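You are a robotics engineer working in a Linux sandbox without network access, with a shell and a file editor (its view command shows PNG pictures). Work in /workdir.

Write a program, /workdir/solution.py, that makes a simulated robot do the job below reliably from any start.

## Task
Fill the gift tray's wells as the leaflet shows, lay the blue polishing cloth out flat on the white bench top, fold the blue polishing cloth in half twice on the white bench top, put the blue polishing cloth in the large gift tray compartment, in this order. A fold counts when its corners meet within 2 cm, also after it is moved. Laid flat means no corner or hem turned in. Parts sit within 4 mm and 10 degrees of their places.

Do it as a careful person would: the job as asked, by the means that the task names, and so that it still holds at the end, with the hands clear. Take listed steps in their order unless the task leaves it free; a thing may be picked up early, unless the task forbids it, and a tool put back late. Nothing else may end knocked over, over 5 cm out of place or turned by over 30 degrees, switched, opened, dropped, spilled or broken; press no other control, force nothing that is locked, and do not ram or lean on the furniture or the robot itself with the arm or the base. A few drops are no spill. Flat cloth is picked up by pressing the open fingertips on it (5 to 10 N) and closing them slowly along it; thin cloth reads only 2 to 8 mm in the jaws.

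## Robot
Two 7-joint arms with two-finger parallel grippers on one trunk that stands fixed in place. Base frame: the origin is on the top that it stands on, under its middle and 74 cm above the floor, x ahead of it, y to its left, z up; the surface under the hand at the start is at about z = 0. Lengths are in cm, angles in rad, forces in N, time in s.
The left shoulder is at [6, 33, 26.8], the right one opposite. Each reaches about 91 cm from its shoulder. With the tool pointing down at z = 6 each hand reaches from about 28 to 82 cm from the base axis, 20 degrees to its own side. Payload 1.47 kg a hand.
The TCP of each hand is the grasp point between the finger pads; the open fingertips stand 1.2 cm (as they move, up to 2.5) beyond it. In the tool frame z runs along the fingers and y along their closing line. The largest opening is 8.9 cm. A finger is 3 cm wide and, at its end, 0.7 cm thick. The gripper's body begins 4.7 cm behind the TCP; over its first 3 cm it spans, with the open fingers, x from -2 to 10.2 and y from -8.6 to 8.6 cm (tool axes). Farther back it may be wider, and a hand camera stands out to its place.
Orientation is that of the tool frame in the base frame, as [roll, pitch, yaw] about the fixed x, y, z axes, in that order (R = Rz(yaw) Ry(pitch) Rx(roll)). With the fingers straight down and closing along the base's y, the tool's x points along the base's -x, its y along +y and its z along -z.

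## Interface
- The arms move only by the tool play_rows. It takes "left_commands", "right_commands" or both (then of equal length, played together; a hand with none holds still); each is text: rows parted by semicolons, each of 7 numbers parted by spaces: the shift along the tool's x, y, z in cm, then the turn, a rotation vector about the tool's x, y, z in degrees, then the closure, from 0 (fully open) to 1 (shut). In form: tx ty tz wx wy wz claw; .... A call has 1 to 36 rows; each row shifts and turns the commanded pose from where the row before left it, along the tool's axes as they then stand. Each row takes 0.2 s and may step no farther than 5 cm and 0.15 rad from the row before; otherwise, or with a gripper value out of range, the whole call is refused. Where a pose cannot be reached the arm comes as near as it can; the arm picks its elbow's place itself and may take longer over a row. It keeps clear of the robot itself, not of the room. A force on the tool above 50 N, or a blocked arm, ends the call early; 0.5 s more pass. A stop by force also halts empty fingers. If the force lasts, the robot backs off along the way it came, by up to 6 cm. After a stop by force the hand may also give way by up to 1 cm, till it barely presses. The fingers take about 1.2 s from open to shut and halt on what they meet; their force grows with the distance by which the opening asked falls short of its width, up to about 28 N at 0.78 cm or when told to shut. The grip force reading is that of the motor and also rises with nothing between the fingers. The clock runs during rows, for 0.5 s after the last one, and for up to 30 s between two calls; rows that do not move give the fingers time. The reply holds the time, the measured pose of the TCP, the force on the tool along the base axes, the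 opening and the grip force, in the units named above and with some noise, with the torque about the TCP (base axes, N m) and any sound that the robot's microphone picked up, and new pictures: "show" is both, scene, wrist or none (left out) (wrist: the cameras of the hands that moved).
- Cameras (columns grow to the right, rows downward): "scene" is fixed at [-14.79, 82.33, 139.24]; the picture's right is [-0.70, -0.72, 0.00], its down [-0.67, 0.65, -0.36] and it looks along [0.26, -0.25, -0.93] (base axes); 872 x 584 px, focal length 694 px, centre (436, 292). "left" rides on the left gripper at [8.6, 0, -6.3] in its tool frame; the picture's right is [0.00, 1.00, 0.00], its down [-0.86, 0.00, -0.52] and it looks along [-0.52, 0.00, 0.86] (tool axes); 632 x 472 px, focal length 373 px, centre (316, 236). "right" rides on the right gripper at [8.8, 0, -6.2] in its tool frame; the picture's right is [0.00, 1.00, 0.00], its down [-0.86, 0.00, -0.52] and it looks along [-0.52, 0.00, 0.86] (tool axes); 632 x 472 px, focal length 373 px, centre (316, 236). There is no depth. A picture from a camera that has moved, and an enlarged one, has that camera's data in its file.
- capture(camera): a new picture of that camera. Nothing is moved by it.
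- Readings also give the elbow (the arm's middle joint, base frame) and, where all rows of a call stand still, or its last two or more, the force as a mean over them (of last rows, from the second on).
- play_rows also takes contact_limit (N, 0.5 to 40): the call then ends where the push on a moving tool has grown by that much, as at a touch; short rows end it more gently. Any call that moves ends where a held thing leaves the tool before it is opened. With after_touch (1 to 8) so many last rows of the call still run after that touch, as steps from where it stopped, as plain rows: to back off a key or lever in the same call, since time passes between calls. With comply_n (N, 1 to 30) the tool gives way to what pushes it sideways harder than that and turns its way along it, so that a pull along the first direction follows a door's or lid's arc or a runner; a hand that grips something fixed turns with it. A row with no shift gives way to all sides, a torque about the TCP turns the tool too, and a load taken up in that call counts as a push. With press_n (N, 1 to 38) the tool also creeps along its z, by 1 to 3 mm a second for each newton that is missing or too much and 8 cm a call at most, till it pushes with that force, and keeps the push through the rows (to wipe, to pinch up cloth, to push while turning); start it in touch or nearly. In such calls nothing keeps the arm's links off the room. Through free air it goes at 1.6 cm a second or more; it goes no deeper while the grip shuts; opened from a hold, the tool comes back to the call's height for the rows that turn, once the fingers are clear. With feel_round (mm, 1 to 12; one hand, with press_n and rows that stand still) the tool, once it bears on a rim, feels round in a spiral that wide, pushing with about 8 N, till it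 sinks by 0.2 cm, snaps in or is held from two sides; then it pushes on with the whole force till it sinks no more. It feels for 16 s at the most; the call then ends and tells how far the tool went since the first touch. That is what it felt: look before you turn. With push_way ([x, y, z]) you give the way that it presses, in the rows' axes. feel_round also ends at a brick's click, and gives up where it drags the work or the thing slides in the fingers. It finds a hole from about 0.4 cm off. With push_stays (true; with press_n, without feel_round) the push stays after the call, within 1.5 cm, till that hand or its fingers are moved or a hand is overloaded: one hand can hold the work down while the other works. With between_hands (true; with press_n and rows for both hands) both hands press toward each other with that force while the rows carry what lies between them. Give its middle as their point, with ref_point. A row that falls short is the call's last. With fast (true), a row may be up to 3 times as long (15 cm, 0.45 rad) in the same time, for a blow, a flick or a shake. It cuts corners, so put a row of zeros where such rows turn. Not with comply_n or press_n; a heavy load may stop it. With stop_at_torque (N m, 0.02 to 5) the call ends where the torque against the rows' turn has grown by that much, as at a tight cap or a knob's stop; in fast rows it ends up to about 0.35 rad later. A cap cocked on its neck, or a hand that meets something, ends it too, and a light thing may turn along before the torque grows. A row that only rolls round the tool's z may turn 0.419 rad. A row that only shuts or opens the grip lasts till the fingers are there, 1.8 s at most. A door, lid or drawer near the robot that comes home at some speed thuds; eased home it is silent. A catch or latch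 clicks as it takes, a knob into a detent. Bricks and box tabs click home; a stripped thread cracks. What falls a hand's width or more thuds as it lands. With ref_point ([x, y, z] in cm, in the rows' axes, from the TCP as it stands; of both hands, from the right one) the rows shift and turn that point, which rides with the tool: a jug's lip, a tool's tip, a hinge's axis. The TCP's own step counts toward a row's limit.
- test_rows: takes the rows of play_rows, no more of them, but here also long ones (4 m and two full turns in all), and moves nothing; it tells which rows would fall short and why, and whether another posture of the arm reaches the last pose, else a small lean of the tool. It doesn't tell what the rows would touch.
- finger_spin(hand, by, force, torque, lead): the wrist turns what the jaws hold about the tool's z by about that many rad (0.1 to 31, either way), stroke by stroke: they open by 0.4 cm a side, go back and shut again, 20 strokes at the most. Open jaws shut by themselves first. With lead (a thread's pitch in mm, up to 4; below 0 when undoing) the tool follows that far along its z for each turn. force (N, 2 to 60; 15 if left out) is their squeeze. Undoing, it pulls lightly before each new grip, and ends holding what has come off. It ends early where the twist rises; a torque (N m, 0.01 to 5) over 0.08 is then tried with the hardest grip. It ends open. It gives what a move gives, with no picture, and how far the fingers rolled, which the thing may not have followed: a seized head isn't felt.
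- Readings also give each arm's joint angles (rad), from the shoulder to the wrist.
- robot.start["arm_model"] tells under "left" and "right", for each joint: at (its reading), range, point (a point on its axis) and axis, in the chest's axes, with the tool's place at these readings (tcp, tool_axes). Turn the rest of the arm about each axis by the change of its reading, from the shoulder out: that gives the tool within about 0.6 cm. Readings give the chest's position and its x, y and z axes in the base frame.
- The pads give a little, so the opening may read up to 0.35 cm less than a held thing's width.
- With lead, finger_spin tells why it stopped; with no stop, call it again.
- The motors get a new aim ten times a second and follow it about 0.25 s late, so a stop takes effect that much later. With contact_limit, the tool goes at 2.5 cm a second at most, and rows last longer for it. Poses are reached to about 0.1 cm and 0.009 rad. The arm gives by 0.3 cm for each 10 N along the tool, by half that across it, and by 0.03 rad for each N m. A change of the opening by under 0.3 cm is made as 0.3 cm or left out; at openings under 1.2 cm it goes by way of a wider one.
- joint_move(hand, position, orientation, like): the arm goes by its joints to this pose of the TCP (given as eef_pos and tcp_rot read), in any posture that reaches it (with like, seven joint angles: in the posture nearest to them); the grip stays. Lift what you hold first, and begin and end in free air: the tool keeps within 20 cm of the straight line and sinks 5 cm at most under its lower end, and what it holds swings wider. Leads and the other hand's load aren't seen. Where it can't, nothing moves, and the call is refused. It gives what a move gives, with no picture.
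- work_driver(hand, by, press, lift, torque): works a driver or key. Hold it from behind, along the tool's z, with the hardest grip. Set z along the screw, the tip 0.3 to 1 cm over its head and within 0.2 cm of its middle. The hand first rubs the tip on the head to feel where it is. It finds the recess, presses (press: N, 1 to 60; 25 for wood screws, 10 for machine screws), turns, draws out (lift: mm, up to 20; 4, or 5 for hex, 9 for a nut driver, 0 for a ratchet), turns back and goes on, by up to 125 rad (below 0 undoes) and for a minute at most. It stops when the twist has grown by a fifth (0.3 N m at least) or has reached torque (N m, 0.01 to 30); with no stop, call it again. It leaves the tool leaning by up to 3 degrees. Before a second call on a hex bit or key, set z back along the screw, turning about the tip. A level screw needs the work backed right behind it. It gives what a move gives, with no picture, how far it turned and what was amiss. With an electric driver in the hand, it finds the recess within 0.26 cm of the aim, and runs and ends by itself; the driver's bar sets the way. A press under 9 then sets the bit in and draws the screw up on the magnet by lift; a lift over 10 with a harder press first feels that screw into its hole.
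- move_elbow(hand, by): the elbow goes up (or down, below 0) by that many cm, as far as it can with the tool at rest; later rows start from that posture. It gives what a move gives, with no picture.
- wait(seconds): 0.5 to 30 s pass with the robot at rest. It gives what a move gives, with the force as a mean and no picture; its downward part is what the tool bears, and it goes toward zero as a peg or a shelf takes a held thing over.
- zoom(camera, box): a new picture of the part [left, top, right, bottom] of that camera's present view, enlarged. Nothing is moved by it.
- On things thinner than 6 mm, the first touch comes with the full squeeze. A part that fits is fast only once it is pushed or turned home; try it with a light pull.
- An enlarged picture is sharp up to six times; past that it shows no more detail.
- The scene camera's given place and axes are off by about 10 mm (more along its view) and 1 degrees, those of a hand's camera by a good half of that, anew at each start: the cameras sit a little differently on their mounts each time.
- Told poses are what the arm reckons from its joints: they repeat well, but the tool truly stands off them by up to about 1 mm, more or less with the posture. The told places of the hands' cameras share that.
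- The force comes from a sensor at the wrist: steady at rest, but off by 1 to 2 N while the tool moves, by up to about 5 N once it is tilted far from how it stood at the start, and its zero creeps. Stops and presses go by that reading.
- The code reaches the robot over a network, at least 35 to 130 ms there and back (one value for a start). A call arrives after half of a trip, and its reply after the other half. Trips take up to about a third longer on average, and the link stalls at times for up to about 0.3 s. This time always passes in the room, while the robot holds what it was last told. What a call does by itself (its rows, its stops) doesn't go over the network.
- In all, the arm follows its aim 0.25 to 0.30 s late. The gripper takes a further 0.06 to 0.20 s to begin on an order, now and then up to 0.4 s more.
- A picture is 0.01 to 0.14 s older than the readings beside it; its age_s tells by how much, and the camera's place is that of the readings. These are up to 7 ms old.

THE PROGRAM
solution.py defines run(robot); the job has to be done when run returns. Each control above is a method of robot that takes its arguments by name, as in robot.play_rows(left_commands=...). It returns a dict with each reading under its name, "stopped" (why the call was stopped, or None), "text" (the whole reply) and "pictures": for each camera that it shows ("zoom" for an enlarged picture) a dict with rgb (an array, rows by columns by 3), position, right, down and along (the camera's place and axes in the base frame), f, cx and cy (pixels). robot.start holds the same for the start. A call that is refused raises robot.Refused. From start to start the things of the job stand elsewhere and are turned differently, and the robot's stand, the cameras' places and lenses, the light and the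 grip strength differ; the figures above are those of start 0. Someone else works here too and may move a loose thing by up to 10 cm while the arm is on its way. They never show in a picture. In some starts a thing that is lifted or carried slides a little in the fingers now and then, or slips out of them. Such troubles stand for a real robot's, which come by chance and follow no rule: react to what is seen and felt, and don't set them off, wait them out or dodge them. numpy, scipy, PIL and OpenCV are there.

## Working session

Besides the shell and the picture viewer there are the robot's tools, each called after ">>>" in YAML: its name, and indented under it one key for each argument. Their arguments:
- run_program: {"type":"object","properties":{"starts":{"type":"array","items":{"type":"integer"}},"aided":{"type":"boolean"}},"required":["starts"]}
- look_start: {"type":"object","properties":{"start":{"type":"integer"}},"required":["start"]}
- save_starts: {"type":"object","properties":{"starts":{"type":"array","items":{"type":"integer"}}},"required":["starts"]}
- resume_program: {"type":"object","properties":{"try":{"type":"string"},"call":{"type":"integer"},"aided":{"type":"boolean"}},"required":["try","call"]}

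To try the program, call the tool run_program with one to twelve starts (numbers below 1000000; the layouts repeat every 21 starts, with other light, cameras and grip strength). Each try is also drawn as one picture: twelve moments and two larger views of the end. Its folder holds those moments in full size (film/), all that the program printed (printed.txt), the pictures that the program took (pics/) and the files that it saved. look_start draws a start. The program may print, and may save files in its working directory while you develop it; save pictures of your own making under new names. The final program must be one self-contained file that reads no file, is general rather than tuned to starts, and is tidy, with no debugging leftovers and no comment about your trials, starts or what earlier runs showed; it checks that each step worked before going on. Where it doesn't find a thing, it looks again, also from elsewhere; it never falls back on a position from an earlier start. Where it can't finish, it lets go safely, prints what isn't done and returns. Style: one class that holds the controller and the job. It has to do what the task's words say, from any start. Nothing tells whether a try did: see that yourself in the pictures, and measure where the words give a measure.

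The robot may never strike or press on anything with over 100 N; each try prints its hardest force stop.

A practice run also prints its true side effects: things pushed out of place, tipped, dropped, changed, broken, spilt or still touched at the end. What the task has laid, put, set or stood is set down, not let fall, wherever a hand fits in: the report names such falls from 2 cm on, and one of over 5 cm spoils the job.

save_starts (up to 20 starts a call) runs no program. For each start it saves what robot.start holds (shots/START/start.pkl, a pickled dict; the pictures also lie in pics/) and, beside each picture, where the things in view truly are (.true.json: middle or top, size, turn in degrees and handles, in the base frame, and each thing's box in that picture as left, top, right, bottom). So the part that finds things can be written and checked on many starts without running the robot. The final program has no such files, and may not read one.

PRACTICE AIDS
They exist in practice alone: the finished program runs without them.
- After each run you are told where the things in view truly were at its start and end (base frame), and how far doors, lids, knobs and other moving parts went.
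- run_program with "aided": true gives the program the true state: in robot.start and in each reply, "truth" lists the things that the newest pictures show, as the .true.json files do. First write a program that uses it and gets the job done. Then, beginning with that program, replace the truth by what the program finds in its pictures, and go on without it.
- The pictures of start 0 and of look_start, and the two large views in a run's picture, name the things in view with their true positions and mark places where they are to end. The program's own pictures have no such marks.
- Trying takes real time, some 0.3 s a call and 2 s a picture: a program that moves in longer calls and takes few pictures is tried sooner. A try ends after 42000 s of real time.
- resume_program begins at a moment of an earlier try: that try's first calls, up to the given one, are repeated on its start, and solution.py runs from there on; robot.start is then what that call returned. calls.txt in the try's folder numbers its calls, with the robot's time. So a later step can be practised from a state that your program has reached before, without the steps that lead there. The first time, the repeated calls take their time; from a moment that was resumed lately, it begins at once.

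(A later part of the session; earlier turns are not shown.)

```bash
cd /workdir && cat dev/dbg.py dev/tp.py dev/e25.py dev/off.py
```

```text
import pickle as _pk, time as _tm, sys as _sys, traceback as _tb
np.set_printoptions(precision=1, suppress=True, linewidth=200)
_log = open('log.txt', 'w')
def LOG(*a): print(*a, file=_log, flush=True)
class Spy:
    def __init__(s, robot):
        s.r = robot; s.start = robot.start; s.Refused = robot.Refused; s.n = 0; s.st = dict(robot.start); s.truth = robot.start.get('truth'); s.t0 = _tm.time(); s.job = None
    def __getattr__(s, name):
        f = getattr(s.r, name)
        def call(**k):
            who = '>'.join(x.name for x in _tb.extract_stack()[-7:-1] if x.name not in ('play', 'follow', 'run', '<module>', 'main', '_run_module_as_main', '_run_code', '<lambda>', '<listcomp>'))
            r = f(**k); s.n += 1
            s.truth = r.get('truth', s.truth)
            if name in ('capture', 'zoom'):
                pic = list(r['pictures'].values())[0]
                _pk.dump({**{a: b for a, b in pic.items() if a != 'rgb'}, 'cam': k['camera'], 'truth': s.truth, 'who': who, 'job': {a: b for a, b in vars(s.job).items() if a not in ('robot', 'now')} if s.job else None,
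                          'png': cv2.imencode('.png', pic['rgb'])[1], 'st': {a: b for a, b in s.st.items() if a not in ('pictures', 'truth')}}, open(f'c{s.n:03d}.pkl', 'wb'))
                LOG(f'#{s.n} cap {k["camera"]} {who}')
            else:
                s.st.update(r)
                hands = [h for h in ('left', 'right') if h+'_commands' in k or k.get('hand') == h]
                for h in hands:
                    LOG(f"#{s.n} [{_tm.time()-s.t0:.0f}s t={s.st['t']:.0f}] {who} {h[0]} {pose_of(s.st[h+'_eef_pos'], Rotation.from_euler('xyz', s.st[h+'_tcp_rot']).as_matrix())} z={s.st[h+'_eef_pos'][2]} F={np.array(s.st[h+'_contact_force'])} M={np.array(s.st[h+'_moment'])*100} w={s.st[h+'_width']} g={s.st[h+'_grip_force']} q3,7={s.st[h+'_joint angles'][2]:.1f},{s.st[h+'_joint angles'][6]:.1f}")
                for l in r['text'].split('\n'):
                    if not l.startswith(('t:', 'left_', 'right_', 'chest', 'head pan', 'stops so', 'hardest', 'truth')) and 'joints allow' not in l and 'as much as was asked' not in l: LOG('    !!', l[:200])
            return r
        return call
    def things(s, name): return [t for t in s.truth or [] if name in t['name']]
    def cloth(s):
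        for t in s.things('polishing cloth'): LOG('CLOTH', t['own_corners'], 'open', t['lies_open'], 'top', t['top_z']); return np.array(t['own_corners'])
def begin(robot):
    spy = Spy(robot); j = GiftPacker(spy); spy.job = j
    for h in SHOULDER:
        if robot.start[h+'_grip_force'] > 5: j.opening[h] = 0.0
    j.clutter['shirt'] = [(20, -8, 11, 11)]
    return spy, j
def pinch(j, h, p, w=4.0, f=7, rows=None):
    j.travel(h, raised(p, 7), opening=w)
    j.move(h, raised(p, 3.6), step=2)
    j.play({h: j.steps([j.pose(h), raised(p, 1.8)], 0.3)}, contact_limit=3)
    j.grip(h, 0, rows or int(w/0.4), press_n=f)
    return j.width(h) > 0.05
P = lambda *a: np.array((list(a)+[0, 0])[:6], float)
def both(j, *W, step=2.5):
    m = mboth(j, [[j.pose(LEFT), j.pose(RIGHT)], *W]); LOG('margin', round(m, 1))
    if m < -0.7: raise RuntimeError('margin')
    j.move_both(*W, step=step)
def pair(x, y, z, d, a=-20, yl=-100, yr=-100, ll=0, lr=0):
    c = np.array([x, y]); n = toward(a+90)*d/2
    return [P(*(c+n), z, yl, *(ll*toward(a))), P(*(c-n), z, yr, *(lr*toward(a)))]
A0 = -21.0; C0 = np.array([34.0, 25.0])
def by_tip(xy, z, yaw, lean=(0, 0)):
    p = pose_at(xy, z, yaw, lean); p[:3] -= fingertip(0.2)*axes_of(p)[:, 2]; return p
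def lane(u, z, d, yaws, ll=0, lr=0, v=0, a=A0, c0=C0):
    c = c0+u*toward(a)+v*toward(a+90); n = toward(a+90)*d/2
    return [by_tip(c+n, z, a+yaws[0], ll*toward(a)), by_tip(c-n, z, a+yaws[1], lr*toward(a))]
def unpinch(j, ways, w=4.6, down=True):
    if down: j.play({h: np.linspace(j.pose(h), raised(j.pose(h), 2.0), 5)[1:] for h in ways}, contact_limit=3)
    W = np.r_[0, 0, 0, np.linspace(0, w, 5)[1:], w]
    j.play({h: j.pose(h)-np.outer(np.r_[0, W[:-1]]/2, P(*toward(a), 0, 0)) for h, a in ways.items()}, W, press_n=4)
def pinch2(j, spots, w=4.6, tab=1.1, f=8):
    todo = dict(spots)
    for attempt in range(3):
        at = {h: P(*(np.array(c[:2])+(tab+w/2)*toward(a)), 3.4, yaw) for h, (c, a, yaw) in todo.items()}
        for h, p in at.items():
            if not attempt: j.travel(h, raised(p, 3.6), opening=w)
        j.play({h: np.array([p]*2) for h, p in at.items()}, w)
        j.play({h: j.steps([raised(p, 3.4), raised(p, 1.6)], 0.3) for h, p in at.items()}, contact_limit=3)
        W = np.r_[w, w, np.linspace(w, 1.2, int((w-1.2)/0.4)+1), 0, 0, 0]
        j.play({h: j.pose(h)+np.outer((w-np.r_[w, W[:-1]])/2, P(*toward(spots[h][1]), 0, 0)) for h in at}, W, press_n=f)
        todo = {h: v for h, v in todo.items() if j.width(h) < 0.14}
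        if not todo: return True
        LOG('MISS', list(todo))
        unpinch(j, {h: v[1] for h, v in todo.items()}, w, False); w += 0.4
        for h in todo: j.move(h, raised(j.pose(h), 3.6))
    return False
def look(s, j):
    j.travel(RIGHT, P(27, -4, 24, -120))
    j.travel(LEFT, P(34, 42, 36, -90, 0, -18), opening=8.9); s.capture(camera=LEFT); return s.cloth()
def fold_path(c, a, half=14.1, inset=2.6, d=None, top=7.0):
    u = half-inset; d = d or 2*u-0.4
    L = lambda uu, z, k, ll=0, lr=0: lane(uu, z, d, (-45-90*k, -135+90*k), ll, lr, 0, a, np.array(c))
    return [L(u, 0.3, 0), L(u-1.5, 2.2, 0, -12, -15), L(u-6, top-1.5, 0.1, -18, -18), L(0, top, 0.4), L(-u+5, top-2, 0.8), L(-u, 2.5, 1), L(-u, 0.8, 1)]
def mboth(j, W):
    W = np.array(W); return j.margin({LEFT: W[:, 0], RIGHT: W[:, 1]})
def ik(h, p, q3):
    az = np.radians(heading(p[:2]-SHOULDER[h][:2]))*JOINT_SENSE[h][0]
    def res(q):
        o, f = link_frames(h, q); return np.r_[o[7]-p[:3], 20*(f[7]-axes_of(p)).ravel(), 20*(q[2]-q3)]
    q7 = -JOINT_SENSE[h][0]*np.radians(p[3]-heading(p[:2]-SHOULDER[h][:2])+180)
    return least_squares(res, [az-q3, 0, q3, 2, 0, 1, q7]).x
def put(j, h, p, q3):
    j.now[h+'_joint angles'] = ik(h, p, q3); j.now[h+'_eef_pos'] = p[:3]; j.now[h+'_tcp_rot'] = Rotation.from_matrix(axes_of(p)).as_euler('xyz')
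def reset(j, h, p, q3):
    j.now.update(j.robot.joint_move(hand=h, position=p[:3].tolist(), orientation=Rotation.from_matrix(axes_of(p)).as_euler('xyz').tolist(), like=ik(h, p, q3).tolist()))
def fold_away(c, a, half=14.2, inset=2.7, top=7.0):
    u = half-inset; d = 2*u-0.4
    L = lambda uu, z, k, ll=0, lr=0: lane(uu, z, d, (-135+90*k, -45-90*k), ll, lr, 0, a, np.array(c))
    return [L(-u, 0.3, 0), L(-u+1.5, 2.2, 0), L(-u+6, top-1.5, 0.1), L(0, top, 0.4, -8, 0), L(u-5, top-2, 0.8, -12, -10), L(u, 2.2, 1, -8, -8), L(u, 0.8, 1)]
def bite(j, spots, w=4.4, f=8):
    at = {h: P(*(np.array(c[:2])+(b-w/2)*toward(a)), 4.0, yaw) for h, (c, a, yaw, b) in spots.items()}
    for h, p in at.items(): j.travel(h, p, opening=w)
    j.play({h: j.steps([raised(p, 3.7), raised(p, 1.6)], 0.3) for h, p in at.items()}, contact_limit=3)
    W = np.r_[w, w, np.linspace(w, 1.2, int((w-1.2)/0.4)+1), 0, 0, 0]
    j.play({h: j.pose(h)+np.outer((w-np.r_[w, W[:-1]])/2, P(*toward(spots[h][1]), 0, 0)) for h in at}, W, press_n=f)
def rel(s, j, idx, dirs):
    C = s.cloth()
    for h in idx:
        p = j.pose(h); LOG('   REL', h, np.round(turned(C[idx[h], :2]-p[:2], -dirs[h]), 1), round(C[idx[h], 2]-(p[2]-2.5), 1), 'w', j.width(h))
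    return C
def fold1(s, j, C):
    c = C[:, :2].mean(0); a = heading(C[0]+C[1]-C[2]-C[3]); LOG(c, a)
    spots = {LEFT: [C[3], a-45, a-135, 2.7], RIGHT: [C[2], a+45, a-45, 2.7]}; todo = dict(spots)
    for k in range(4):
        bite(j, todo, 3.8+0.5*k)
        todo = {h: v for h, v in todo.items() if j.width(h) < 0.1}
        if not todo: break
        for h, v in todo.items():
            LOG('MISS', h); v[3] += 0.5; j.move(h, raised(j.pose(h), 4.5)); s.capture(camera=h); v[0] = s.cloth()[3 if h == LEFT else 2]
    A = {h: j.pose(h) for h in SHOULDER}
    B = {LEFT: C[0, :2]+(spots[LEFT][3]-0.2)*toward(a-135), RIGHT: C[1, :2]+(spots[RIGHT][3]-0.2)*toward(a+135)}
    W = [[by_tip(A[h][:2]+t*(B[h]-A[h][:2]), z, A[h][3]+k*sg, l*toward(a)) for h, sg, l in ((LEFT, 90, ll), (RIGHT, -90, lr))]
         for t, z, k, ll, lr in [(0.06, 2.2, 0, 0, 0), (0.26, 6, 0.1, 0, 0), (0.5, 7.5, 0.4, -8, 0), (0.78, 5, 0.8, -12, -10), (1, 2.2, 1, -8, -8), (1, 1.3, 1, -3, -3)]]
    both(j, *W, step=1.8); s.capture(camera=LEFT); s.capture(camera=RIGHT); s.cloth()
    out = {LEFT: a+45, RIGHT: a-45}
    k = np.linspace(0, 1, 7)
    j.play({h: j.pose(h)+np.outer(k*2.2, P(*toward(b), 0, 0)) for h, b in out.items()}, np.minimum(k*5, 3)); s.capture(camera=LEFT); s.capture(camera=RIGHT); s.cloth()
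    j.move_both([j.pose(h)+P(-1, 0, 3, 0, -12, 0) for h in SHOULDER])
def fold2_path(A, B, a):
    n = toward(a-90); x = np.array([1., 0])
    return [by_tip(A[:2]+t*(B-A[:2]), z, A[3], l*n+lx*x) for t, z, l, lx in [(0, 0.2, 0, 0), (0.05, 2.0, 0, -13), (0.26, 6.5, 10, -20), (0.5, 8, 22, -10), (0.78, 6, 30, 0), (1, 3.0, 35, 0), (1, 2.0, 35, 0)]]
def outline(s, h, z=0.5):
    p = s.capture(camera=h)['pictures'][h]; im = cv2.GaussianBlur(p['rgb'].astype(np.float32), (0, 0), 0.8)
    m = ((im[..., 2]-im[..., 0])/(im[..., 2]+im[..., 0]+12) > 0.15).astype(np.uint8)
    c = max(cv2.findContours(m, 0, 1)[0], key=cv2.contourArea)[:, 0]+0.5
    d = np.c_[(c-[p['cx'], p['cy']])/p['f'], np.ones(len(c))] @ np.array([p['right'], p['down'], p['along']]); o = np.array(p['position'])
    return o[:2]+d[:, :2]*((z-o[2])/d[:, 2])[:, None]
def rect(s, h, a):
    o = outline(s, h); r = cv2.minAreaRect(o.astype(np.float32)); a += wrap(r[2]-a, 90); size = np.ptp(turned(o, -a), axis=0); LOG('RECT', r[0], a, size); return np.array(r[0]), a, size
def jaw_pose(inner, z, out, yaw, w, drop, most=8.0):
    t = min(most, np.degrees(drop/(w+0.7))); p = P(*inner, z, yaw, *(t*toward(out)))
    p[:3] += w/2*np.r_[np.cos(np.radians(t))*toward(out), -np.sin(np.radians(t))]-fingertip(w)*axes_of(p)[:, 2]
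    return p
def scoop(j, spots, w, drop, f=6):
    J = lambda h, ww, z=0: jaw_pose(np.array(spots[h][0][:2])+spots[h][3]*toward(spots[h][1]), drop+z, spots[h][1]+180, spots[h][2], ww, drop)
    for h in spots: j.travel(h, J(h, w, 1.8), opening=w)
    j.play({h: j.steps([J(h, w, 1.5), J(h, w, -0.4)], 0.25) for h in spots}, contact_limit=3)
    j.play({h: np.array([j.pose(h)]*3) for h in spots}, press_n=f)
    W = np.r_[w, w, np.linspace(w, 1.2, int((w-1.2)/0.4)+1), 0, 0, 0]
    j.play({h: np.array([J(h, v, j.pose(h)[2]-J(h, w)[2]) for v in np.r_[w, w, W[:-2]]]) for h in spots}, W, press_n=f)
def tipw(xy, z, yaw, lean, w):
    p = pose_at(xy, z, yaw, lean); A = axes_of(p); p[:3] -= fingertip(w)*A[:, 2]; p[2] += 1.5*abs(A[2, 0]); return p
def slide(j, W, w, f=4):
    j.travel(LEFT, W[0]+P(0, 0, 2.5, 0), opening=w)
    j.play({LEFT: j.steps([W[0]+P(0, 0, 2, 0), W[0]-P(0, 0, 0.5, 0)], 0.25)}, contact_limit=3)
    dz = j.pose(LEFT)[2]-W[0][2]; m = j.margin({LEFT: np.array(W)}); LOG('margin', m, 'dz', dz)
    if m < -0.7: raise RuntimeError('margin')
    j.play({LEFT: j.steps([W[0], W[0], W[0], *W], 2.0, 5)+P(0, 0, dz, 0)}, press_n=f)
    j.move(LEFT, j.pose(LEFT)+P(0, 0, 3, 0))
def test(j, h, W):
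    poses = np.vstack([j.pose(h), j.steps([j.pose(h), *W], 8, 25)]); axes = axes_of(poses)
    t = np.c_[np.einsum("nij,ni->nj", axes[:-1], np.diff(poses[:, :3], axis=0)), Rotation.from_matrix(axes[:-1].transpose(0, 2, 1) @ axes[1:]).as_rotvec(degrees=True), np.zeros(len(poses)-1)]
    j.robot.test_rows(**{h+'_commands': ';'.join(' '.join(f'{v:.3f}' for v in r) for r in t)})
def run(robot):
    s, j = begin(robot); c, a, size = rect(s, LEFT, -20)
    tray = j.tray = np.array([14.2, 76, 1.0]); j.leaflet = np.array([42.5, 76, -3])
    T = lambda x, y, yaw, l=0, w=5: tipw((x, y), 0.3, yaw, (0, l), w)
    slide(j, [T(*c, a-90), T(35, 35, -150), T(26, 47.5, -180)], 5)
    j.travel(LEFT, P(26, 48, 20, -90, 0, 10), opening=8.9); c, a, size = rect(s, LEFT, 0); s.cloth()
    slide(j, [T(*c, a-90, 25), T(-8+size[0]/2, 47.5, -90, 25)], 5)
    j.travel(LEFT, P(-3, 50, 20, -90, 0, 20), opening=8.9); c, a, size = rect(s, LEFT, 0); s.cloth(); s.capture(camera='scene')
    G = lambda x, z, l: by_tip((x, c[1]), z, -90, (-l, 0))
    W = [G(-12, 8, 60), G(-12, 1.5, 78), G(-5.0, 0.2, 78)]
    test(j, LEFT, W)
    j.move(LEFT, *W[:2], opening=5); s.capture(camera=LEFT); j.play({LEFT: j.steps([j.pose(LEFT), W[2]], 1)}, contact_limit=4); s.capture(camera=LEFT)
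    j.grip(LEFT, 0); s.capture(camera=LEFT); s.cloth()
    j.move(LEFT, G(-3.5, 6, 55), by_tip((-1, 51), 14, -90, (-20, 10)), P(0, 62, 21, -90), step=2.5); s.capture(camera=LEFT); s.cloth()
    c = tray[:2]+turned([-6.25, 0], tray[2]); yaw = tray[2]-90; o = toward(tray[2]+180)
    j.move(LEFT, P(*(c-6*o), 20, yaw), by_tip(c-7*o, 12, yaw), step=3); s.capture(camera=LEFT); s.cloth()
    j.move(LEFT, by_tip(c-2.5*o, 9, yaw, 15*o), by_tip(c+1.5*o, 5, yaw, 32*o), by_tip(c+3.6*o, 1.6, yaw, 45*o), step=1.5); s.capture(camera=LEFT); s.cloth()
    p = j.pose(LEFT); A = axes_of(p); p1 = p+P(*(0.9*A[:, 1]), 0); p2 = p1+P(*(3.5*o), 1.5, 0)
    j.play({LEFT: np.array([p, (p+p1)/2, p1, p1, *j.steps([p1, p2, p2+P(*o, 4, 0)], 1)])}, 1.8); s.capture(camera=LEFT); s.cloth()
    j.move(LEFT, P(*c, 22, yaw), opening=8.9); s.capture(camera=LEFT); s.cloth()
import glob, pickle, sys
src=''.join(open(f).read() for f in sorted(glob.glob('/workdir/src/[0-8]*.py')))
exec(compile(src,'src','exec'))
np.set_printoptions(precision=2, suppress=True, linewidth=200)
P = lambda *a: np.array((list(a)+[0, 0])[:6], float)
def offline(n=1):
    return GiftPacker(SimpleNamespace(start=pickle.load(open(f'/workdir/shots/{n}/start.pkl','rb'))))
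```

```bash
cd /workdir && ls dev runs && cat dev/e4.py dev/ba.py dev/geo.py dev/o.py dev/raw.py dev/crop.py && python3 tab.py
```

```text
dev:
ba.py
base.py
chk.py
crop.py
dbg.py
e1.py
e10.py
e11.py
e12.py
e13.py
e14.py
e15.py
e16.py
e17.py
e18.py
e19.py
e2.py
e20.py
e21.py
e22.py
e23.py
e24.py
e25.py
e3.py
e4.py
e5.py
e6.py
e7.py
e8.py
e9.py
geo.py
o.py
off.py
raw.py
tp.py

runs:
002_start1
004_start0
005_start1
005_start12
006_start1
007_start1
008_start1
009_start1
010_start1
011_start1
012_start1
013_start1
014_start1
015_start1
016_start1
017_start1
018_start1
019_start1
020_start1
021_start1
022_start1
023_start1
024_start1
025_start1
026_start1
027_start1
028_start1
029_start1
030_start1
031_start1
032_start1
033_start1
034_start1
035_start1
036_start1
037_start1
038_start1
039_start1
040_start1
041_start1
042_start1
def ext(w): return -2.94+np.sqrt(30.25-(w/2-0.8)**2)
def run(robot):
    b = B(robot); b.truth = robot.start['truth']
    t = b.thing('gift tray')[0]; ty = t['yaw']+90
    c = np.array(t['centre']); T0 = b.truth
    b.go('right', ([30, -20, 28], 0))
    rings = 0
    for name, w, dia, tip in [('brooch',(12.7,-6.35),3.6,1.4),('phial',(12.7,0),2.6,2.2),('pot',(12.7,6.35),4,1.95),('thimble',(6.6,0),2,1.45),('ring',(6.6,6.35),4,1.95),('ring',(6.6,-6.35),4,1.95)]:
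        o = [t for t in T0 if name in t['name']][rings if name=='ring' else 0]; rings += name=='ring'
        p = np.array(o['centre']); yaw = o['yaw']+180 if name=='brooch' else -30
        if name == 'brooch': b.go('left', ([15, 78, 25], -180), ([15, 80, 25], yaw))
        b.go('left', ([*p[:2], 12], yaw)); b.cap('left')
        o = min(b.thing(name), key=lambda t: np.linalg.norm(np.array(t['centre'])-p)); p = np.array(o['centre'])
        if name=='brooch': yaw = o['yaw']+180
        b.grip('left', 1-(dia+2)/8.9)
        z = tip+ext(dia)
        b.go('left', ([*p[:2], 9], yaw), ([*p[:2], z], yaw, 1.5))
        b.grip('left', 1-(dia-0.8)/8.9); b.cap('left')
        b.go('left', ([*p[:2], 12], yaw, 2))
        g = c + Rz(ty) @ np.array([*w, 0]); y2 = ty + (-90 if name=='brooch' else 0)
        b.go('left', ([*g[:2], 12], y2, 3), ([*g[:2], z+2.3], y2, 2))
        b.go('left', ([*g[:2], z+2.2], y2)); b.cap('left'); print(g, b.thing(name))
        b.go('left', ([*g[:2], z], y2), step=0.2, contact_limit=5)
        b.grip('left', 1-(dia+0.5)/8.9)
        b.go('left', ([*g[:2], 12], y2, 2)); b.cap('left'); print(b.thing(name))
    b.grip('left', 0)
    b.go('left', ([28, 50, 25], -90))
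import sys; sys.path[:0]=['dev','.']
from geo import *; import glob
from scipy.optimize import least_squares
from scipy.spatial.transform import Rotation as Rot
W0=np.array([[12.7,-6.2],[12.7,0],[12.7,6.2],[6.3,-6.2],[6.3,0],[6.3,6.2]]); r0=np.array([1.95,1.45,2.15,2.15,1.15,2.15])
def rays(p,uv,cal):
    C=np.stack([p['right'],p['down'],p['along']],1)
    xy=(uv-[p['cx'],p['cy']])/p['f']; xy=xy*(1+cal[6]+cal[7]*(xy**2).sum(1,keepdims=True))
    return p['position']+C@cal[:3], np.c_[xy,np.ones(len(uv))]@(C@Rot.from_rotvec(cal[3:6]).as_matrix()).T
def hit(o,d,z): return o[:2]+d[:,:2]*((z-o[2])/d[:,2])[:,None]
def loc(P,t):
    c,s=np.cos(t[2]),np.sin(t[2]); return (P-t[:2])@np.array([[c,-s],[s,c]])
for run in sys.argv[1:]:
    pics=[pickle.load(open(f,'rb')) for f in sorted(glob.glob(run+'/c*.pkl'))]
    T=pics[0]['truth'][0]; t0=np.array([*T['centre'][:2],np.radians(T['yaw']+90)])
    obs=[]
    for i,p in enumerate(pics):
        im=cv2.GaussianBlur(p['rgb'].astype(np.float32),(0,0),0.8); red=(im[...,0]-im[...,1])/(im[...,0]+im[...,1]+12)
        n,L,S,C=cv2.connectedComponentsWithStats((red>0.13).astype(np.uint8))
        for k in range(1,n):
            if not 100<S[k,4]<12000 or S[k,4]<0.5*S[k,2]*S[k,3]: continue
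            q=loc(hit(*rays(p,C[k:k+1]+.5,np.zeros(8)),1),t0); d=np.linalg.norm(W0-q,axis=1)
            if d.min()>2: continue
            thr=0.5*(np.median(red[L==k])+0.02)
            m=cv2.resize(red,None,fx=3,fy=3)>thr; m&=cv2.resize(cv2.dilate((L==k).astype(np.uint8),np.ones((5,5))),None,fx=3,fy=3)>0
            c=max(cv2.findContours(m.astype(np.uint8),0,1)[0],key=len)[:,0]
            obs.append((i,d.argmin(),(c[np.linspace(0,len(c)-1,40).astype(int)]+.5)/3))
    for free in (0,1):
      def res(x,split=False):
        cal=x[:8]; t=x[8:11]; W=x[11:23].reshape(6,2); r=x[23:29]; out=[]
        for i,k,uv in obs:
            o,d=rays(pics[i],uv,cal); e=[]
            for z in (x[30],x[29]):
                q=loc(hit(o,d,z),t)-W[k]; e.append((np.abs(q).max(1) if k==0 else np.linalg.norm(q,axis=1))-r[k])
            out.append(np.maximum(*e))
        if split: return out
        return np.r_[np.concatenate(out),(W-W0).ravel()*.05,cal[6:]*(0 if free else 1000)]
      s=least_squares(res,np.r_[np.zeros(8),t0,W0.ravel(),r0,1.5,0.4],loss='soft_l1',f_scale=0.04); x=s.x
      np.set_printoptions(precision=3,suppress=True)
      print(run,len(obs),'cal',x[:3],np.degrees(x[3:6]),x[6:8],'tray',x[8:11]-t0,'z',x[29:]); print(x[11:23],x[23:29])
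      o=res(x,True); print([round(float(np.sqrt(np.mean([np.mean(e**2) for e,b in zip(o,obs) if b[0]==i]))),3) for i in range(len(pics))])
import numpy as np, cv2, pickle, json
def proj(pic, P):
    d = np.asarray(P, float) - pic['position']; z = d @ pic['along']
    return np.stack([pic['cx'] + pic['f']*(d @ pic['right'])/z, pic['cy'] + pic['f']*(d @ pic['down'])/z], -1)
def ortho(pic, x0, x1, y0, y1, z=0, s=10):
    X, Y = np.meshgrid(np.arange(x1, x0, -1/s), np.arange(y1, y0, -1/s), indexing='ij')
    uv = proj(pic, np.stack([X, Y, z+0*X], -1)).astype(np.float32)
    return cv2.remap(pic['rgb'][..., ::-1].copy(), uv[..., 0]-.5, uv[..., 1]-.5, cv2.INTER_CUBIC)
def load(f):
    p=pickle.load(open(f,'rb'))
    if 'png' in p: p['rgb']=cv2.imdecode(p['png'],1)
    return p
import sys; sys.path[:0]=['dev','.']
from geo import *; from montage import montage; import glob,os
R=sorted(glob.glob('runs/*/'),key=os.path.getmtime)[-1]
files=sys.argv[1:] or sorted(glob.glob(R+'c[0-9]*.pkl'))
ims=[]
for f in files:
    p=load(f)
    if p['position'][2]<18 or p['along'][2]>-0.7 or p['st'].get(p.get('cam','left')+'_width',9)<1: im=cv2.resize(p['rgb'][...,::-1],(480,360))
    else:
        im=ortho(p,8,64,0,60,0.3,8)
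        for x in range(10,64,10): cv2.putText(im,str(x),(0,(64-x)*8+4),0,.4,(0,255,255))
        for y in range(10,60,10):
            cv2.putText(im,str(y),((60-y)*8-8,440),0,.4,(0,255,255))
            for x in range(10,64,10): cv2.circle(im,((60-y)*8,(64-x)*8),1,(0,255,255))
        for t in p['truth'] or []:
            if 'polishing' in t['name']:
                for i,c in enumerate(t['own_corners']):
                    q=(int((60-c[1])*8),int((64-c[0])*8)); cv2.circle(im,q,2,(0,0,255),-1); cv2.putText(im,f'{i}',(q[0]+4,q[1]),0,.4,(0,0,255))
    cv2.putText(im,f[-8:-4],(30,12),0,.5,(0,255,0)); ims.append(im)
montage(ims,min(4,len(ims)),400,'tmp/a.png'); print(R,open(R+'calls.txt').readlines()[-1])
import sys; sys.path[:0]=['dev','.']
from geo import *; from montage import montage; import glob,os
R=sorted(glob.glob('runs/*/'),key=os.path.getmtime)[-1]
files=[f if '/' in f else R+f'c{int(f):03d}.pkl' for f in sys.argv[1:]] or sorted(glob.glob(R+'c[0-9]*.pkl'))
ims=[]
for f in files:
    im=load(f)['rgb'][...,::-1].copy(); cv2.putText(im,f[-8:-4],(10,20),0,.7,(0,255,0)); ims.append(im)
n=len(ims); cols=min(n,2 if n<=4 else 3 if n<=6 else 4 if n<=16 else 5)
montage(ims,cols,632 if n<=4 else 1560//cols,'tmp/a.png')
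import sys; sys.path[:0]=['dev','.']
from geo import *; from montage import montage; import glob,os
R=sorted(glob.glob('runs/*/'),key=os.path.getmtime)[-1]
x0,y0,x1,y1=map(int,sys.argv[1].split(','))
files=[f if '/' in f else R+f'c{int(f):03d}.pkl' for f in sys.argv[2:]]
ims=[]
for f in files:
    im=load(f)['rgb'][y0:y1,x0:x1,::-1]; im=cv2.resize(im,None,fx=500/(x1-x0),fy=500/(x1-x0),interpolation=cv2.INTER_CUBIC); im=(255*(im/255.)**0.7).astype(np.uint8); cv2.putText(im,f[-8:-4],(10,20),0,.7,(0,255,0)); ims.append(im)
montage(ims,min(3,len(ims)),500,'tmp/a.png')
0 cloth 20,45|mount 10,95/-62|tray 23,80/-88|ring 30,63|ring 46,44|pot 29,32|phial 34,46|thimb 37,26|top 30,19/-90|t-shi 20,-7
    L [ 7. 73. 30.] R [32.  5. 31.] cam [-15.  82. 139.] [(694, 872), (373, 632), (373, 632)]
1 cloth 20,45|mount 18,94/-98|tray 14,76/-89|ring 28,58|ring 31,48|pot 35,42|phial 38,50|thimb 28,28|top 30,19/-90|t-shi 20,-7
    L [ 7. 73. 34.] R [32.  2. 25.] cam [-10.   1.  77.] [(408, 872), (373, 632), (373, 632)]
2 cloth 20,45|mount 17,94/-89|tray 17,79/-90|ring 32,61|ring 36,51|pot 34,42|phial 25,64|thimb 42,33|top 30,19/-90|t-shi 20,-7
    L [ 7. 73. 35.] R [32.  2. 30.] cam [-21.  82. 139.] [(699, 872), (373, 632), (373, 632)]
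3 cloth 20,45|mount 4,95/-110|tray 25,80/-92|ring 35,64|ring 38,52|pot 28,32|phial 28,53|thimb 38,28|top 30,19/-90|t-shi 20,-7
    L [ 7. 73. 33.] R [32.  0. 28.] cam [  0.  72. 111.] [(531, 872), (373, 632), (373, 632)]
4 cloth 20,45|mount 10,96/-82|tray 17,80/-86|ring 28,64|ring 32,54|pot 45,34|phial 38,56|thimb 27,23|top 30,19/-90|t-shi 20,-7
    L [ 7. 73. 35.] R [32.  6. 28.] cam [-9.  1. 78.] [(327, 872), (373, 632), (373, 632)]
5 cloth 20,45|mount 21,93/-80|tray 14,74/-96|ring 33,43|ring 37,65|pot 43,32|phial 36,50|thimb 40,37|top 30,19/-90|t-shi 20,-7
    L [ 7. 73. 35.] R [32.  3. 27.] cam [ -5.  73. 108.] [(458, 872), (373, 632), (373, 632)]
6 cloth 20,45|mount 3,91/-71|tray 14,67/-78|leafl 51,69|ring 37,63|ring 37,53|pot 44,41|phial 31,51|thimb 31,27|top 30,19/-90|t-shi 20,-7
    L [42. 48. 31.] R [32.  1. 29.] cam [ -1.  81. 105.] [(591, 872), (373, 632), (373, 632)]
7 cloth 20,45|mount 5,96/-58|tray 21,80/-89|ring 31,58|ring 35,51|pot 44,35|phial 38,60|thimb 34,27|top 30,19/-90|t-shi 20,-7
    L [ 7. 73. 32.] R [32.  1. 30.] cam [-10.   1.  77.] [(378, 872), (373, 632), (373, 632)]
8 cloth 20,45|mount 14,96/-99|tray 14,80/-94|ring 26,55|ring 37,64|pot 32,32|phial 35,48|thimb 39,30|top 30,19/-90|t-shi 20,-7
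    L [ 7. 73. 30.] R [32.  3. 26.] cam [-16.  72. 144.] [(688, 872), (373, 632), (373, 632)]
9 cloth 20,45|mount 25,98/-74|tray 15,74/-75|ring 31,50|ring 38,65|pot 38,43|phial 50,45|thimb 34,34|top 30,19/-90|t-shi 20,-7
    L [ 7. 73. 31.] R [32.  2. 30.] cam [-15.  71. 144.] [(733, 872), (373, 632), (373, 632)]
10 cloth 20,45|mount 13,97/-71|tray 25,80/-89|ring 32,56|ring 33,41|pot 45,37|phial 39,61|thimb 41,29|top 30,19/-90|t-shi 20,-7
    L [ 7. 73. 31.] R [32.  5. 24.] cam [-10.   1.  77.] [(373, 872), (373, 632), (373, 632)]
11 cloth 20,45|mount 25,95/-101|tray 15,78/-91|ring 27,54|ring 36,70|pot 29,33|phial 35,63|top 30,19/-90|t-shi 20,-7
    L [ 7. 73. 25.] R [32.  4. 25.] cam [-9.  1. 77.] [(417, 872), (373, 632), (373, 632)]
12 cloth 20,45|mount 22,87/-58|tray 15,70/-89|ring 29,54|ring 46,39|pot 37,44|phial 39,61|thimb 34,31|top 30,19/-90|t-shi 20,-7
    L [ 7. 73. 35.] R [32.  2. 24.] cam [-10.   1.  77.] [(350, 872), (373, 632), (373, 632)]
13 cloth 20,45|mount 12,96/-85|tray 23,80/-95|ring 29,58|ring 35,65|pot 43,39|phial 43,45|thimb 32,25|top 30,19/-90|t-shi 20,-7
    L [ 7. 73. 31.] R [32.  2. 26.] cam [ -0.  68. 109.] [(484, 872), (373, 632), (373, 632)]
14 cloth 20,45|mount 4,87/-104|tray 15,71/-92|ring 36,49|ring 36,67|pot 30,32|phial 36,58|thimb 30,24|top 30,19/-90|t-shi 20,-7
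    L [ 7. 73. 28.] R [39.  2. 32.] cam [-9.  1. 77.] [(393, 872), (373, 632), (373, 632)]
15 cloth 20,45|mount 9,94/-89|tray 16,70/-87|ring 34,51|ring 38,70|pot 26,32|phial 38,59|thimb 36,45|top 30,19/-90|t-shi 20,-7
    L [ 7. 73. 32.] R [32.  4. 26.] cam [-10.   1.  77.] [(381, 872), (373, 632), (373, 632)]
16 cloth 20,45|mount 20,88/-129|tray 16,73/-93|ring 26,58|ring 37,50|pot 29,51|phial 38,60|thimb 35,40|top 30,19/-90|t-shi 20,-7
    L [ 7. 73. 34.] R [32.  0. 28.] cam [-10.   1.  77.] [(405, 872), (373, 632), (373, 632)]
17 cloth 20,45|mount 26,94/-112|tray 16,77/-93|ring 31,57|ring 46,46|pot 38,44|phial 39,60|thimb 33,25|top 30,19/-90|t-shi 20,-7
    L [ 7. 73. 31.] R [32.  6. 25.] cam [ -4.  66. 109.] [(572, 872), (373, 632), (373, 632)]
18 cloth 20,45|mount 14,90/-102|tray 15,69/-81|ring 36,69|ring 48,38|pot 39,44|phial 30,50|thimb 38,27|top 30,19/-90|t-shi 20,-7
    L [ 7. 73. 31.] R [39.  3. 34.] cam [-9.  1. 77.] [(382, 872), (373, 632), (373, 632)]
19 cloth 20,45|mount 20,96/-92|tray 14,78/-82|ring 33,50|ring 40,67|pot 34,43|phial 32,59|thimb 39,34
    L [ 7. 73. 32.] R [39.  7. 32.] cam [ -5.  72. 109.] [(451, 872), (373, 632), (373, 632)]
20 cloth 20,45|mount 22,90/-82|tray 17,71/-91|ring 38,68|ring 45,39|pot 34,41|phial 32,54|thimb 30,32|top 30,19/-90|t-shi 20,-7
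    L [ 7. 73. 31.] R [39.  0. 34.] cam [ -3.  69. 110.] [(477, 872), (373, 632), (373, 632)]
21 cloth 20,45|mount 10,95/-62|tray 23,80/-88|ring 30,63|ring 46,44|pot 29,32|phial 34,46|thimb 37,26|top 30,19/-90|t-shi 20,-7
    L [ 7. 73. 35.] R [39.  6. 33.] cam [-9.  1. 77.] [(375, 872), (373, 632), (373, 632)]
22 cloth 20,45|mount 18,94/-98|tray 14,76/-89|ring 28,58|ring 31,48|pot 35,42|phial 38,50|thimb 28,28|top 30,19/-90|t-shi 20,-7
    L [ 7. 73. 29.] R [39.  4. 34.] cam [ -3.  69. 113.] [(433, 872), (373, 632), (373, 632)]
```

```bash
cd /workdir && for n in 13 14 15 17 22; do echo "--- e$n"; cat dev/e$n.py; done; cat shots/1/pics/*scene*.true.json | head -c 3500
```

```text
--- e13
def run(robot):
    s, j = begin(robot)
    j.move(RIGHT, P(47.2, 11.8, 3.4, -100), step=2); s.capture(camera=RIGHT); C = s.cloth()
    a = heading(C[1,:2]-C[0,:2])+42
    ok = pinch(j, LEFT, P(*(C[0,:2]+2.7*toward(a)), 0, a-90), 3.6); s.capture(camera=LEFT); s.cloth()
    if not ok: return
    d = length(j.pose(LEFT)[:2]-j.pose(RIGHT)[:2]); LOG(d)
    def pair(x, y, z, lean=0, yl=-100, d=20.5): return [P(x, y, z, yl), P(*([x, y]+d*toward(-100)), z, -100, *(lean*toward(170)))]
    j.move_both([P(34, 28, 6, -100), P(43, 12, 6, -100, -15, 0)], [P(32, 36, 16, -100), P(33, 16, 16, -100)], pair(25, 42, 31))
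    s.capture(camera=RIGHT); s.capture(camera='scene'); s.cloth()
    W = [pair(25, 42, 31), pair(36, 40, 21, 15), pair(50, 37.5, 7, 30, -70), pair(54, 37, 3.4, 30, -60)]
    S = j.steps([np.array(w) for w in W], 1); LOG(j.margin(LEFT, S[:, 0]), j.margin(RIGHT, S[:, 1]))
    j.move_both(*W[1:]); s.capture(camera=RIGHT); s.capture(camera=LEFT); s.cloth()
    j.grip(LEFT, 3.5); j.grip(RIGHT, 3.5); j.move(LEFT, raised(j.pose(LEFT), 8)); j.move(RIGHT, raised(j.pose(RIGHT), 7))
    j.travel(RIGHT, P(28, -15, 26, -120))
    j.travel(LEFT, P(34, 36, 36, -90, 5, -10)); s.capture(camera=LEFT); s.capture(camera='scene'); s.cloth()
--- e14
def run(robot):
    s, j = begin(robot)
    d = 28.1
    both(j, pair(24.5, 31, 26, d), pair(41, 24.8, 7, d, lr=-10), pair(45, 23.4, 3.4, d, ll=-10))
    j.grip(LEFT, 3.5); j.move(LEFT, P(47, 37, 8, -100, -10, 0)); j.travel(LEFT, P(34, 38, 32, -90, 0, -10)); s.capture(camera=LEFT); C = s.cloth()
    a = heading(C[1,:2]-C[0,:2])+42
    ok = pinch(j, LEFT, P(*(C[0,:2]+2.7*toward(a)), 0, a-90), 3.6); s.capture(camera=LEFT); s.cloth()
    if not ok: return
    d = length(j.pose(LEFT)[:2]-j.pose(RIGHT)[:2]); LOG(d); d = 20.5
    both(j, [P(31, 28, 6, -100), P(37, 11, 6, -100)], [P(31, 36, 16, -100), P(30, 16, 16, -100)], pair(23, 33, 31, d))
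    s.capture(camera=RIGHT); s.capture(camera='scene'); s.cloth()
    both(j, pair(31, 30, 22, d, lr=-10), pair(42, 26, 7, d, lr=-20, ll=-10), pair(45.5, 24.8, 3.4, d, lr=-20, ll=-10)); s.capture(camera=RIGHT); s.capture(camera=LEFT); s.cloth()
    j.grip(LEFT, 3.5); j.grip(RIGHT, 3.5); both(j, pair(43, 25.7, 7, d, lr=-20, ll=-10), pair(35, 28, 10, d))
    j.travel(RIGHT, P(28, -15, 26, -120))
    j.travel(LEFT, P(34, 40, 36, -90, 0, -10)); s.capture(camera=LEFT); s.capture(camera='scene'); s.cloth()
--- e15
def ways():
    Y = (-135, -45); d = 18.0
    return ([lane(-3, 6, d, Y), lane(3, 20, d, Y, -20, -25, 2), lane(14, 24, d, Y, -42, -57, 3)],
      [lane(14, 21.5, d, Y, -42, -57, 3), lane(9, 20, d, Y, -30, -42, 2.5), lane(-3, 10, d, Y, 0, 0, 1), lane(-10, 2, d, Y, 5, 5, 0.5), lane(-10.5, 0.6, d, Y, 0, 0, 0.5)],
      [lane(-12, 3, d+3, Y, 0, 0, 0.5), lane(-8, 10, d+3, Y)])
def run(robot):
    s, j = begin(robot); j.opening = {LEFT: 0, RIGHT: 0}; W = ways()
    both(j, *W[0]); s.capture(camera='scene'); s.capture(camera=LEFT); s.cloth()
    both(j, *W[1]); s.capture(camera=RIGHT); s.capture(camera=LEFT); s.cloth()
    unpinch(j, {LEFT: A0-45, RIGHT: A0+45}); s.capture(camera=RIGHT); s.capture(camera=LEFT)
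    j.move_both(*W[2])
    look(s, j)
--- e17
def run(robot):
    s, j = begin(robot); C = s.cloth()[:, :2]; j.travel(RIGHT, P(27, -4, 24, -120)); reset(j, RIGHT, P(27, -4, 24, -120), -0.2)
    a = heading(C[1]-C[3]); pl = C[3]+3.0*toward(a); pr = C[1]-5*toward(a)
    L = P(*pl, 3.4, a-90); R = P(*pr, 3.4, a-90)
    j.travel(LEFT, raised(L, 6), opening=1.5); j.travel(RIGHT, raised(R, 3.6), opening=1.5)
    both(j, [L, R])
    j.play({LEFT: j.steps([L, raised(L, 1.8)], 0.3), RIGHT: j.steps([R, raised(R, 1.8)], 0.3)}, contact_limit=3)
    L, R = j.pose(LEFT), j.pose(RIGHT); b = A0-45
    L2 = P(*(C0-17.3*toward(b)), L[2], b-90); R2 = P(*(C0+15.3*toward(b)), R[2], b-90)
    k = np.r_[0, 0, 0, np.linspace(0, 1, 10)]
    j.play({LEFT: L+np.outer(k, L2-L), RIGHT: R+np.outer(k, R2-R)}, press_n=3.5)
    both(j, [raised(j.pose(h), 5) for h in SHOULDER])
    look(s, j)
--- e22
def run(robot):
    s, j = begin(robot); s.capture(camera=LEFT); C = s.cloth()[:, :2]
    a = heading(C[0]+C[3]-C[1]-C[2])-90
    j.travel(LEFT, P(34, 46, 30, -120))
    o = toward(a-45); p = P(*(C[2]-2.5*o), 3.5, a-135)
    j.travel(RIGHT, p+P(0, 0, 0.8, 0), opening=0); j.move(RIGHT, p, p+P(*(2.5*o), -0.1, 0), step=0.7); s.capture(camera=RIGHT); s.cloth()
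    j.play({RIGHT: j.steps([j.pose(RIGHT), raised(j.pose(RIGHT), 2.2)], 0.3)}, contact_limit=6); j.rest(1.0); s.capture(camera=RIGHT); s.cloth()
    j.move(RIGHT, j.pose(RIGHT)+P(-1, 0, 3, 0, -12, 0)); s.capture(camera=RIGHT); s.cloth()
    j.travel(RIGHT, P(30, -30, 24, -150))
    e = (C[0]+C[3])/2-5.5*toward(a); g = (C[1]+C[2])/2-5.5*toward(a)
    bite(j, {LEFT: (e, a-90, a-180, 3.6)}, 5.2); s.capture(camera=LEFT); s.cloth()
    W = fold2_path(j.pose(LEFT), g+3.2*toward(a+90), a)
    m = j.margin({LEFT: np.array(W)}); LOG('margin', m)
    if m < -0.7: return
    j.move(LEFT, *W[:4], step=1.8); s.capture(camera=LEFT); s.cloth()
    j.move(LEFT, *W[4:], step=1.8); s.capture(camera=LEFT); s.cloth()
    k = np.linspace(0, 1, 7)
    j.play({LEFT: j.pose(LEFT)+np.outer(k, P(*(3*toward(a-90)), 0.6, 0))}, np.minimum(k*5, 3)); s.capture(camera=LEFT); s.cloth()
    j.move(LEFT, j.pose(LEFT)+P(*(2*toward(a-90)), 3, 0)); s.capture(camera=LEFT)
    j.travel(LEFT, P(34, 42, 36, -90, 0, -18), opening=8.9); s.capture(camera=LEFT); s.cloth()
{"time_s": 0.0, "things": [{"name": "gift tray", "centre": [14.2, 76.0, 1.1], "size": [20.0, 32.5, 2.2], "yaw": -89.0, "tilt": 0, "foot_top_z": [0.0, 2.2], "box": [0, 200, 144, 358]}, {"name": "napkin ring", "centre": [31.1, 48.4, 1.4], "size": [4.0, 3.8, 2.8], "yaw": -72.0, "tilt": 0, "foot_top_z": [0.0, 2.8]}, {"name": "thimble", "centre": [28.2, 27.5, 1.4], "size": [2.0, 2.0, 2.7], "yaw": -91.0, "tilt": 0, "foot_top_z": [0.0, 2.7], "box": [334, 246, 346, 259]}, {"name": "napkin ring", "centre": [27.9, 58.0, 1.4], "size": [4.0, 3.8, 2.8], "yaw": -84.0, "tilt": 0, "foot_top_z": [0.0, 2.8]}, {"name": "pill pot", "centre": [35.2, 41.5, 1.6], "size": [4.0, 4.0, 3.1], "yaw": -100.0, "tilt": 0, "foot_top_z": [0.0, 3.1], "box": [276, 203, 298, 225]}, {"name":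 "polish phial", "centre": [37.7, 49.7, 2.6], "size": [2.6, 2.6, 5.2], "yaw": -80.0, "tilt": 0, "foot_top_z": [0.0, 5.2]}, {"name": "brooch mount", "centre": [17.9, 93.6, 1.3], "size": [3.6, 3.6, 2.5], "yaw": -98.0, "tilt": 0, "foot_top_z": [0.0, 2.5]}, {"name": "blue polishing cloth", "centre": [19.5, 44.7, 1.6], "corners": [[30.4, 36.7, 0.1], [22.7, 53.4, 0.1], [11.0, 49.1, 1.4], [22.1, 35.5, 2.1]], "top_z": 6.1, "own_corners": [[13.6, 49.4, 0.1], [9.6, 43.4, 1.0], [29.2, 41.0, 0.1], [22.7, 53.4, 0.1]], "lies_open": 0.26, "box": [260, 239, 303, 292]}, {"name": "white bench top", "top": [29.6, 19.2, 0.0], "size": [166.5, 68.0], "yaw": -90.0}, {"name": "large gift tray compartment", "top": [8.0, 75.9, 0.4], "size": [19.0, 19.0], "yaw": -89.0}, {"name": "yellow t-shirt", "centre": [19.9, -7.1, 3.2], "corners": [[29.8, -11.5, 0.2], [12.8, 2.9, 0.4], [9.8, -2.0, 0.4], [24.6, -18.8, 0.8]], "top_z": 11.1, "own_corners": [[12.0, -7.5, 0.1], [19.2, -6.7, 0.1], [24.8, -16.9, 0.1], [14.4, 0.6, 0.1]], "lies_open": 0.2, "neck": [28.3, -9.3, 0.5], "box": [442, 272, 558, 367]}]}
```

View /workdir/start0/pics/000_scene.png

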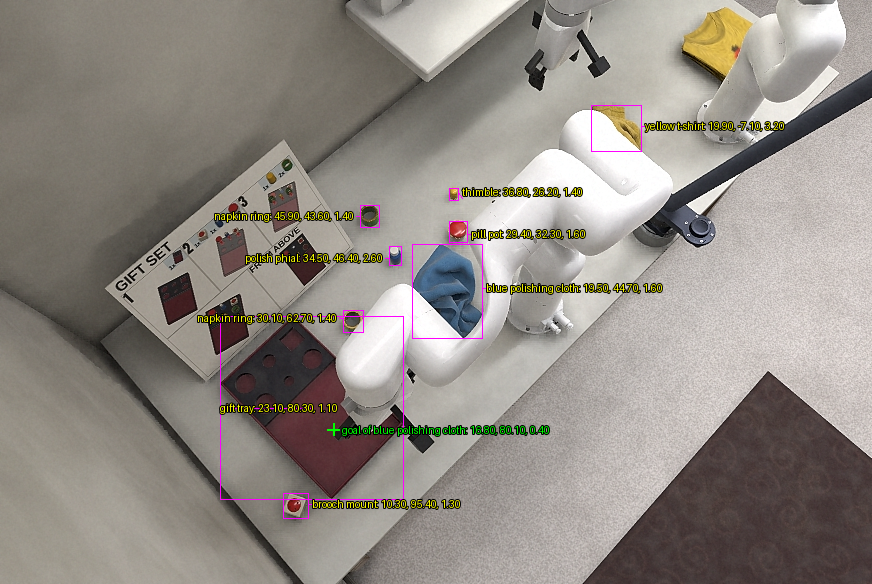

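```bash
cd /workdir && ls runs/007_start1 runs/005_start1 runs/006_start1 runs/004_start0 | head -80; python3 dev/raw.py runs/007_start1/c*.pkl; cat dev/e2.py dev/e3.py; cat montage.py
```

```text
runs/004_start0:
c01.pkl
c01.png
c02.pkl
c02.png
c03.pkl
c03.png
c04.pkl
c04.png
c05.pkl
c05.png
c06.pkl
c06.png
c07.pkl
c07.png
c08.pkl
c08.png
c09.pkl
c09.png
calls.txt
film
film.png
pics
printed.txt
solution.py

runs/005_start1:
c01.pkl
c01.png
c02.pkl
c02.png
c03.pkl
c03.png
c04.pkl
c04.png
c05.pkl
c05.png
c06.pkl
c06.png
c07.pkl
c07.png
calls.txt
film
film.png
pics
printed.txt
solution.py

runs/006_start1:
c01.pkl
c01.png
c02.pkl
c02.png
c03.pkl
c03.png
c04.pkl
c04.png
c05.pkl
c05.png
c06.pkl
c06.png
c07.pkl
c07.png
calls.txt
film
film.png
g0.2.pkl
g0.2.png
g0.4.pkl
g0.4.png
g0.6.pkl
g0.6.png
g0.8.pkl
g0.8.png
g0.pkl
g0.png
g1.0.pkl
g1.0.png
pics
printed.txt
def look(b, h, target, yaw, dist, pitch=15):
    R = pose(yaw, pitch)
    ray = R @ np.array([-0.42, 0, 0.907])
    return np.array(target) - dist*ray - R @ np.array([8.6, 0, -6.3]), [yaw, pitch]
def run(robot):
    b = B(robot); b.truth = robot.start['truth']
    t = b.thing('gift tray')[0]; a = np.radians(t['yaw']+90)
    c = np.array(t['centre']); w = c + 9.5*np.array([np.cos(a), np.sin(a), 0])
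    for tg, yaw, d, pit in [(c,0,38,10), (w,0,20,25), (w,0,17,0), (w,-60,22,15), (c,-90,35,15), (c,-180,40,20), (c,-270,32,0)]:
        p, o = look(b, 'left', tg, yaw, d, pit)
        if yaw < -100: b.go('left', ([18, 76, 28], [yaw+45, 0]), ([18, 76, 28], [yaw, 0]))
        b.go('left', (p, o)); b.cap('left')
    print(b.truth[0])
def look(b, h, target, yaw, dist, pitch=15):
    R = pose(yaw, pitch)
    ray = R @ np.array([-0.42, 0, 0.907])
    return np.array(target) - dist*ray - R @ np.array([8.6, 0, -6.3]), [yaw, pitch]
def run(robot):
    b = B(robot); b.truth = robot.start['truth']
    t = b.thing('gift tray')[0]; a = np.radians(t['yaw']+90)
    c = np.array(t['centre']); w = c + 9.5*np.array([np.cos(a), np.sin(a), 0])
    for i, (tg, yaw, d, pit) in enumerate([(c,0,38,10), (w,0,20,25), (w,0,17,0), (w,-60,22,15), (w,-90,20,0), (w,-180,22,0), (w,-270,20,0)]):
        p, o = look(b, 'left', tg, yaw, d, pit)
        b.go('left', (p, o))
        for k in range(2 if i < 2 else 1):
            b.st = robot.wait(seconds=0.7)
            if i < 2: b.log('wait', 'left')
        b.cap('left')
    b.go('left', ([20, 70, 22], -180), ([35, 45, 20], -120), ([42, 17, 15], -120), ([42, 17, 3.5], -120))
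    for c in [0, 0.2, 0.4, 0.6, 0.8, 1.0]:
        b.grip('left', c); b.cap('left', f'g{c}')
        b.go('left', ([42, 17, 0], -120), step=0.1, contact_limit=3)
        b.go('left', ([42, 17, 3.5], -120))
import sys,cv2,numpy as np
def montage(files,cols,w,out):
    ims=[]
    for f in files:
        im=cv2.imread(f) if isinstance(f,str) else f
        im=cv2.resize(im,(w,int(im.shape[0]*w/im.shape[1])),interpolation=cv2.INTER_AREA)
        if isinstance(f,str): cv2.putText(im,f[-34:],(3,12),0,0.4,(0,255,255),1)
        ims.append(im)
    h=max(i.shape[0] for i in ims)
    rows=(len(ims)+cols-1)//cols
    M=np.zeros((rows*h,cols*w,3),np.uint8)
    for k,i in enumerate(ims): M[k//cols*h:k//cols*h+i.shape[0],k%cols*w:k%cols*w+w]=i
    cv2.imwrite(out,M)
if __name__=='__main__': montage(sys.argv[4:],int(sys.argv[2]),int(sys.argv[3]),sys.argv[1])
```

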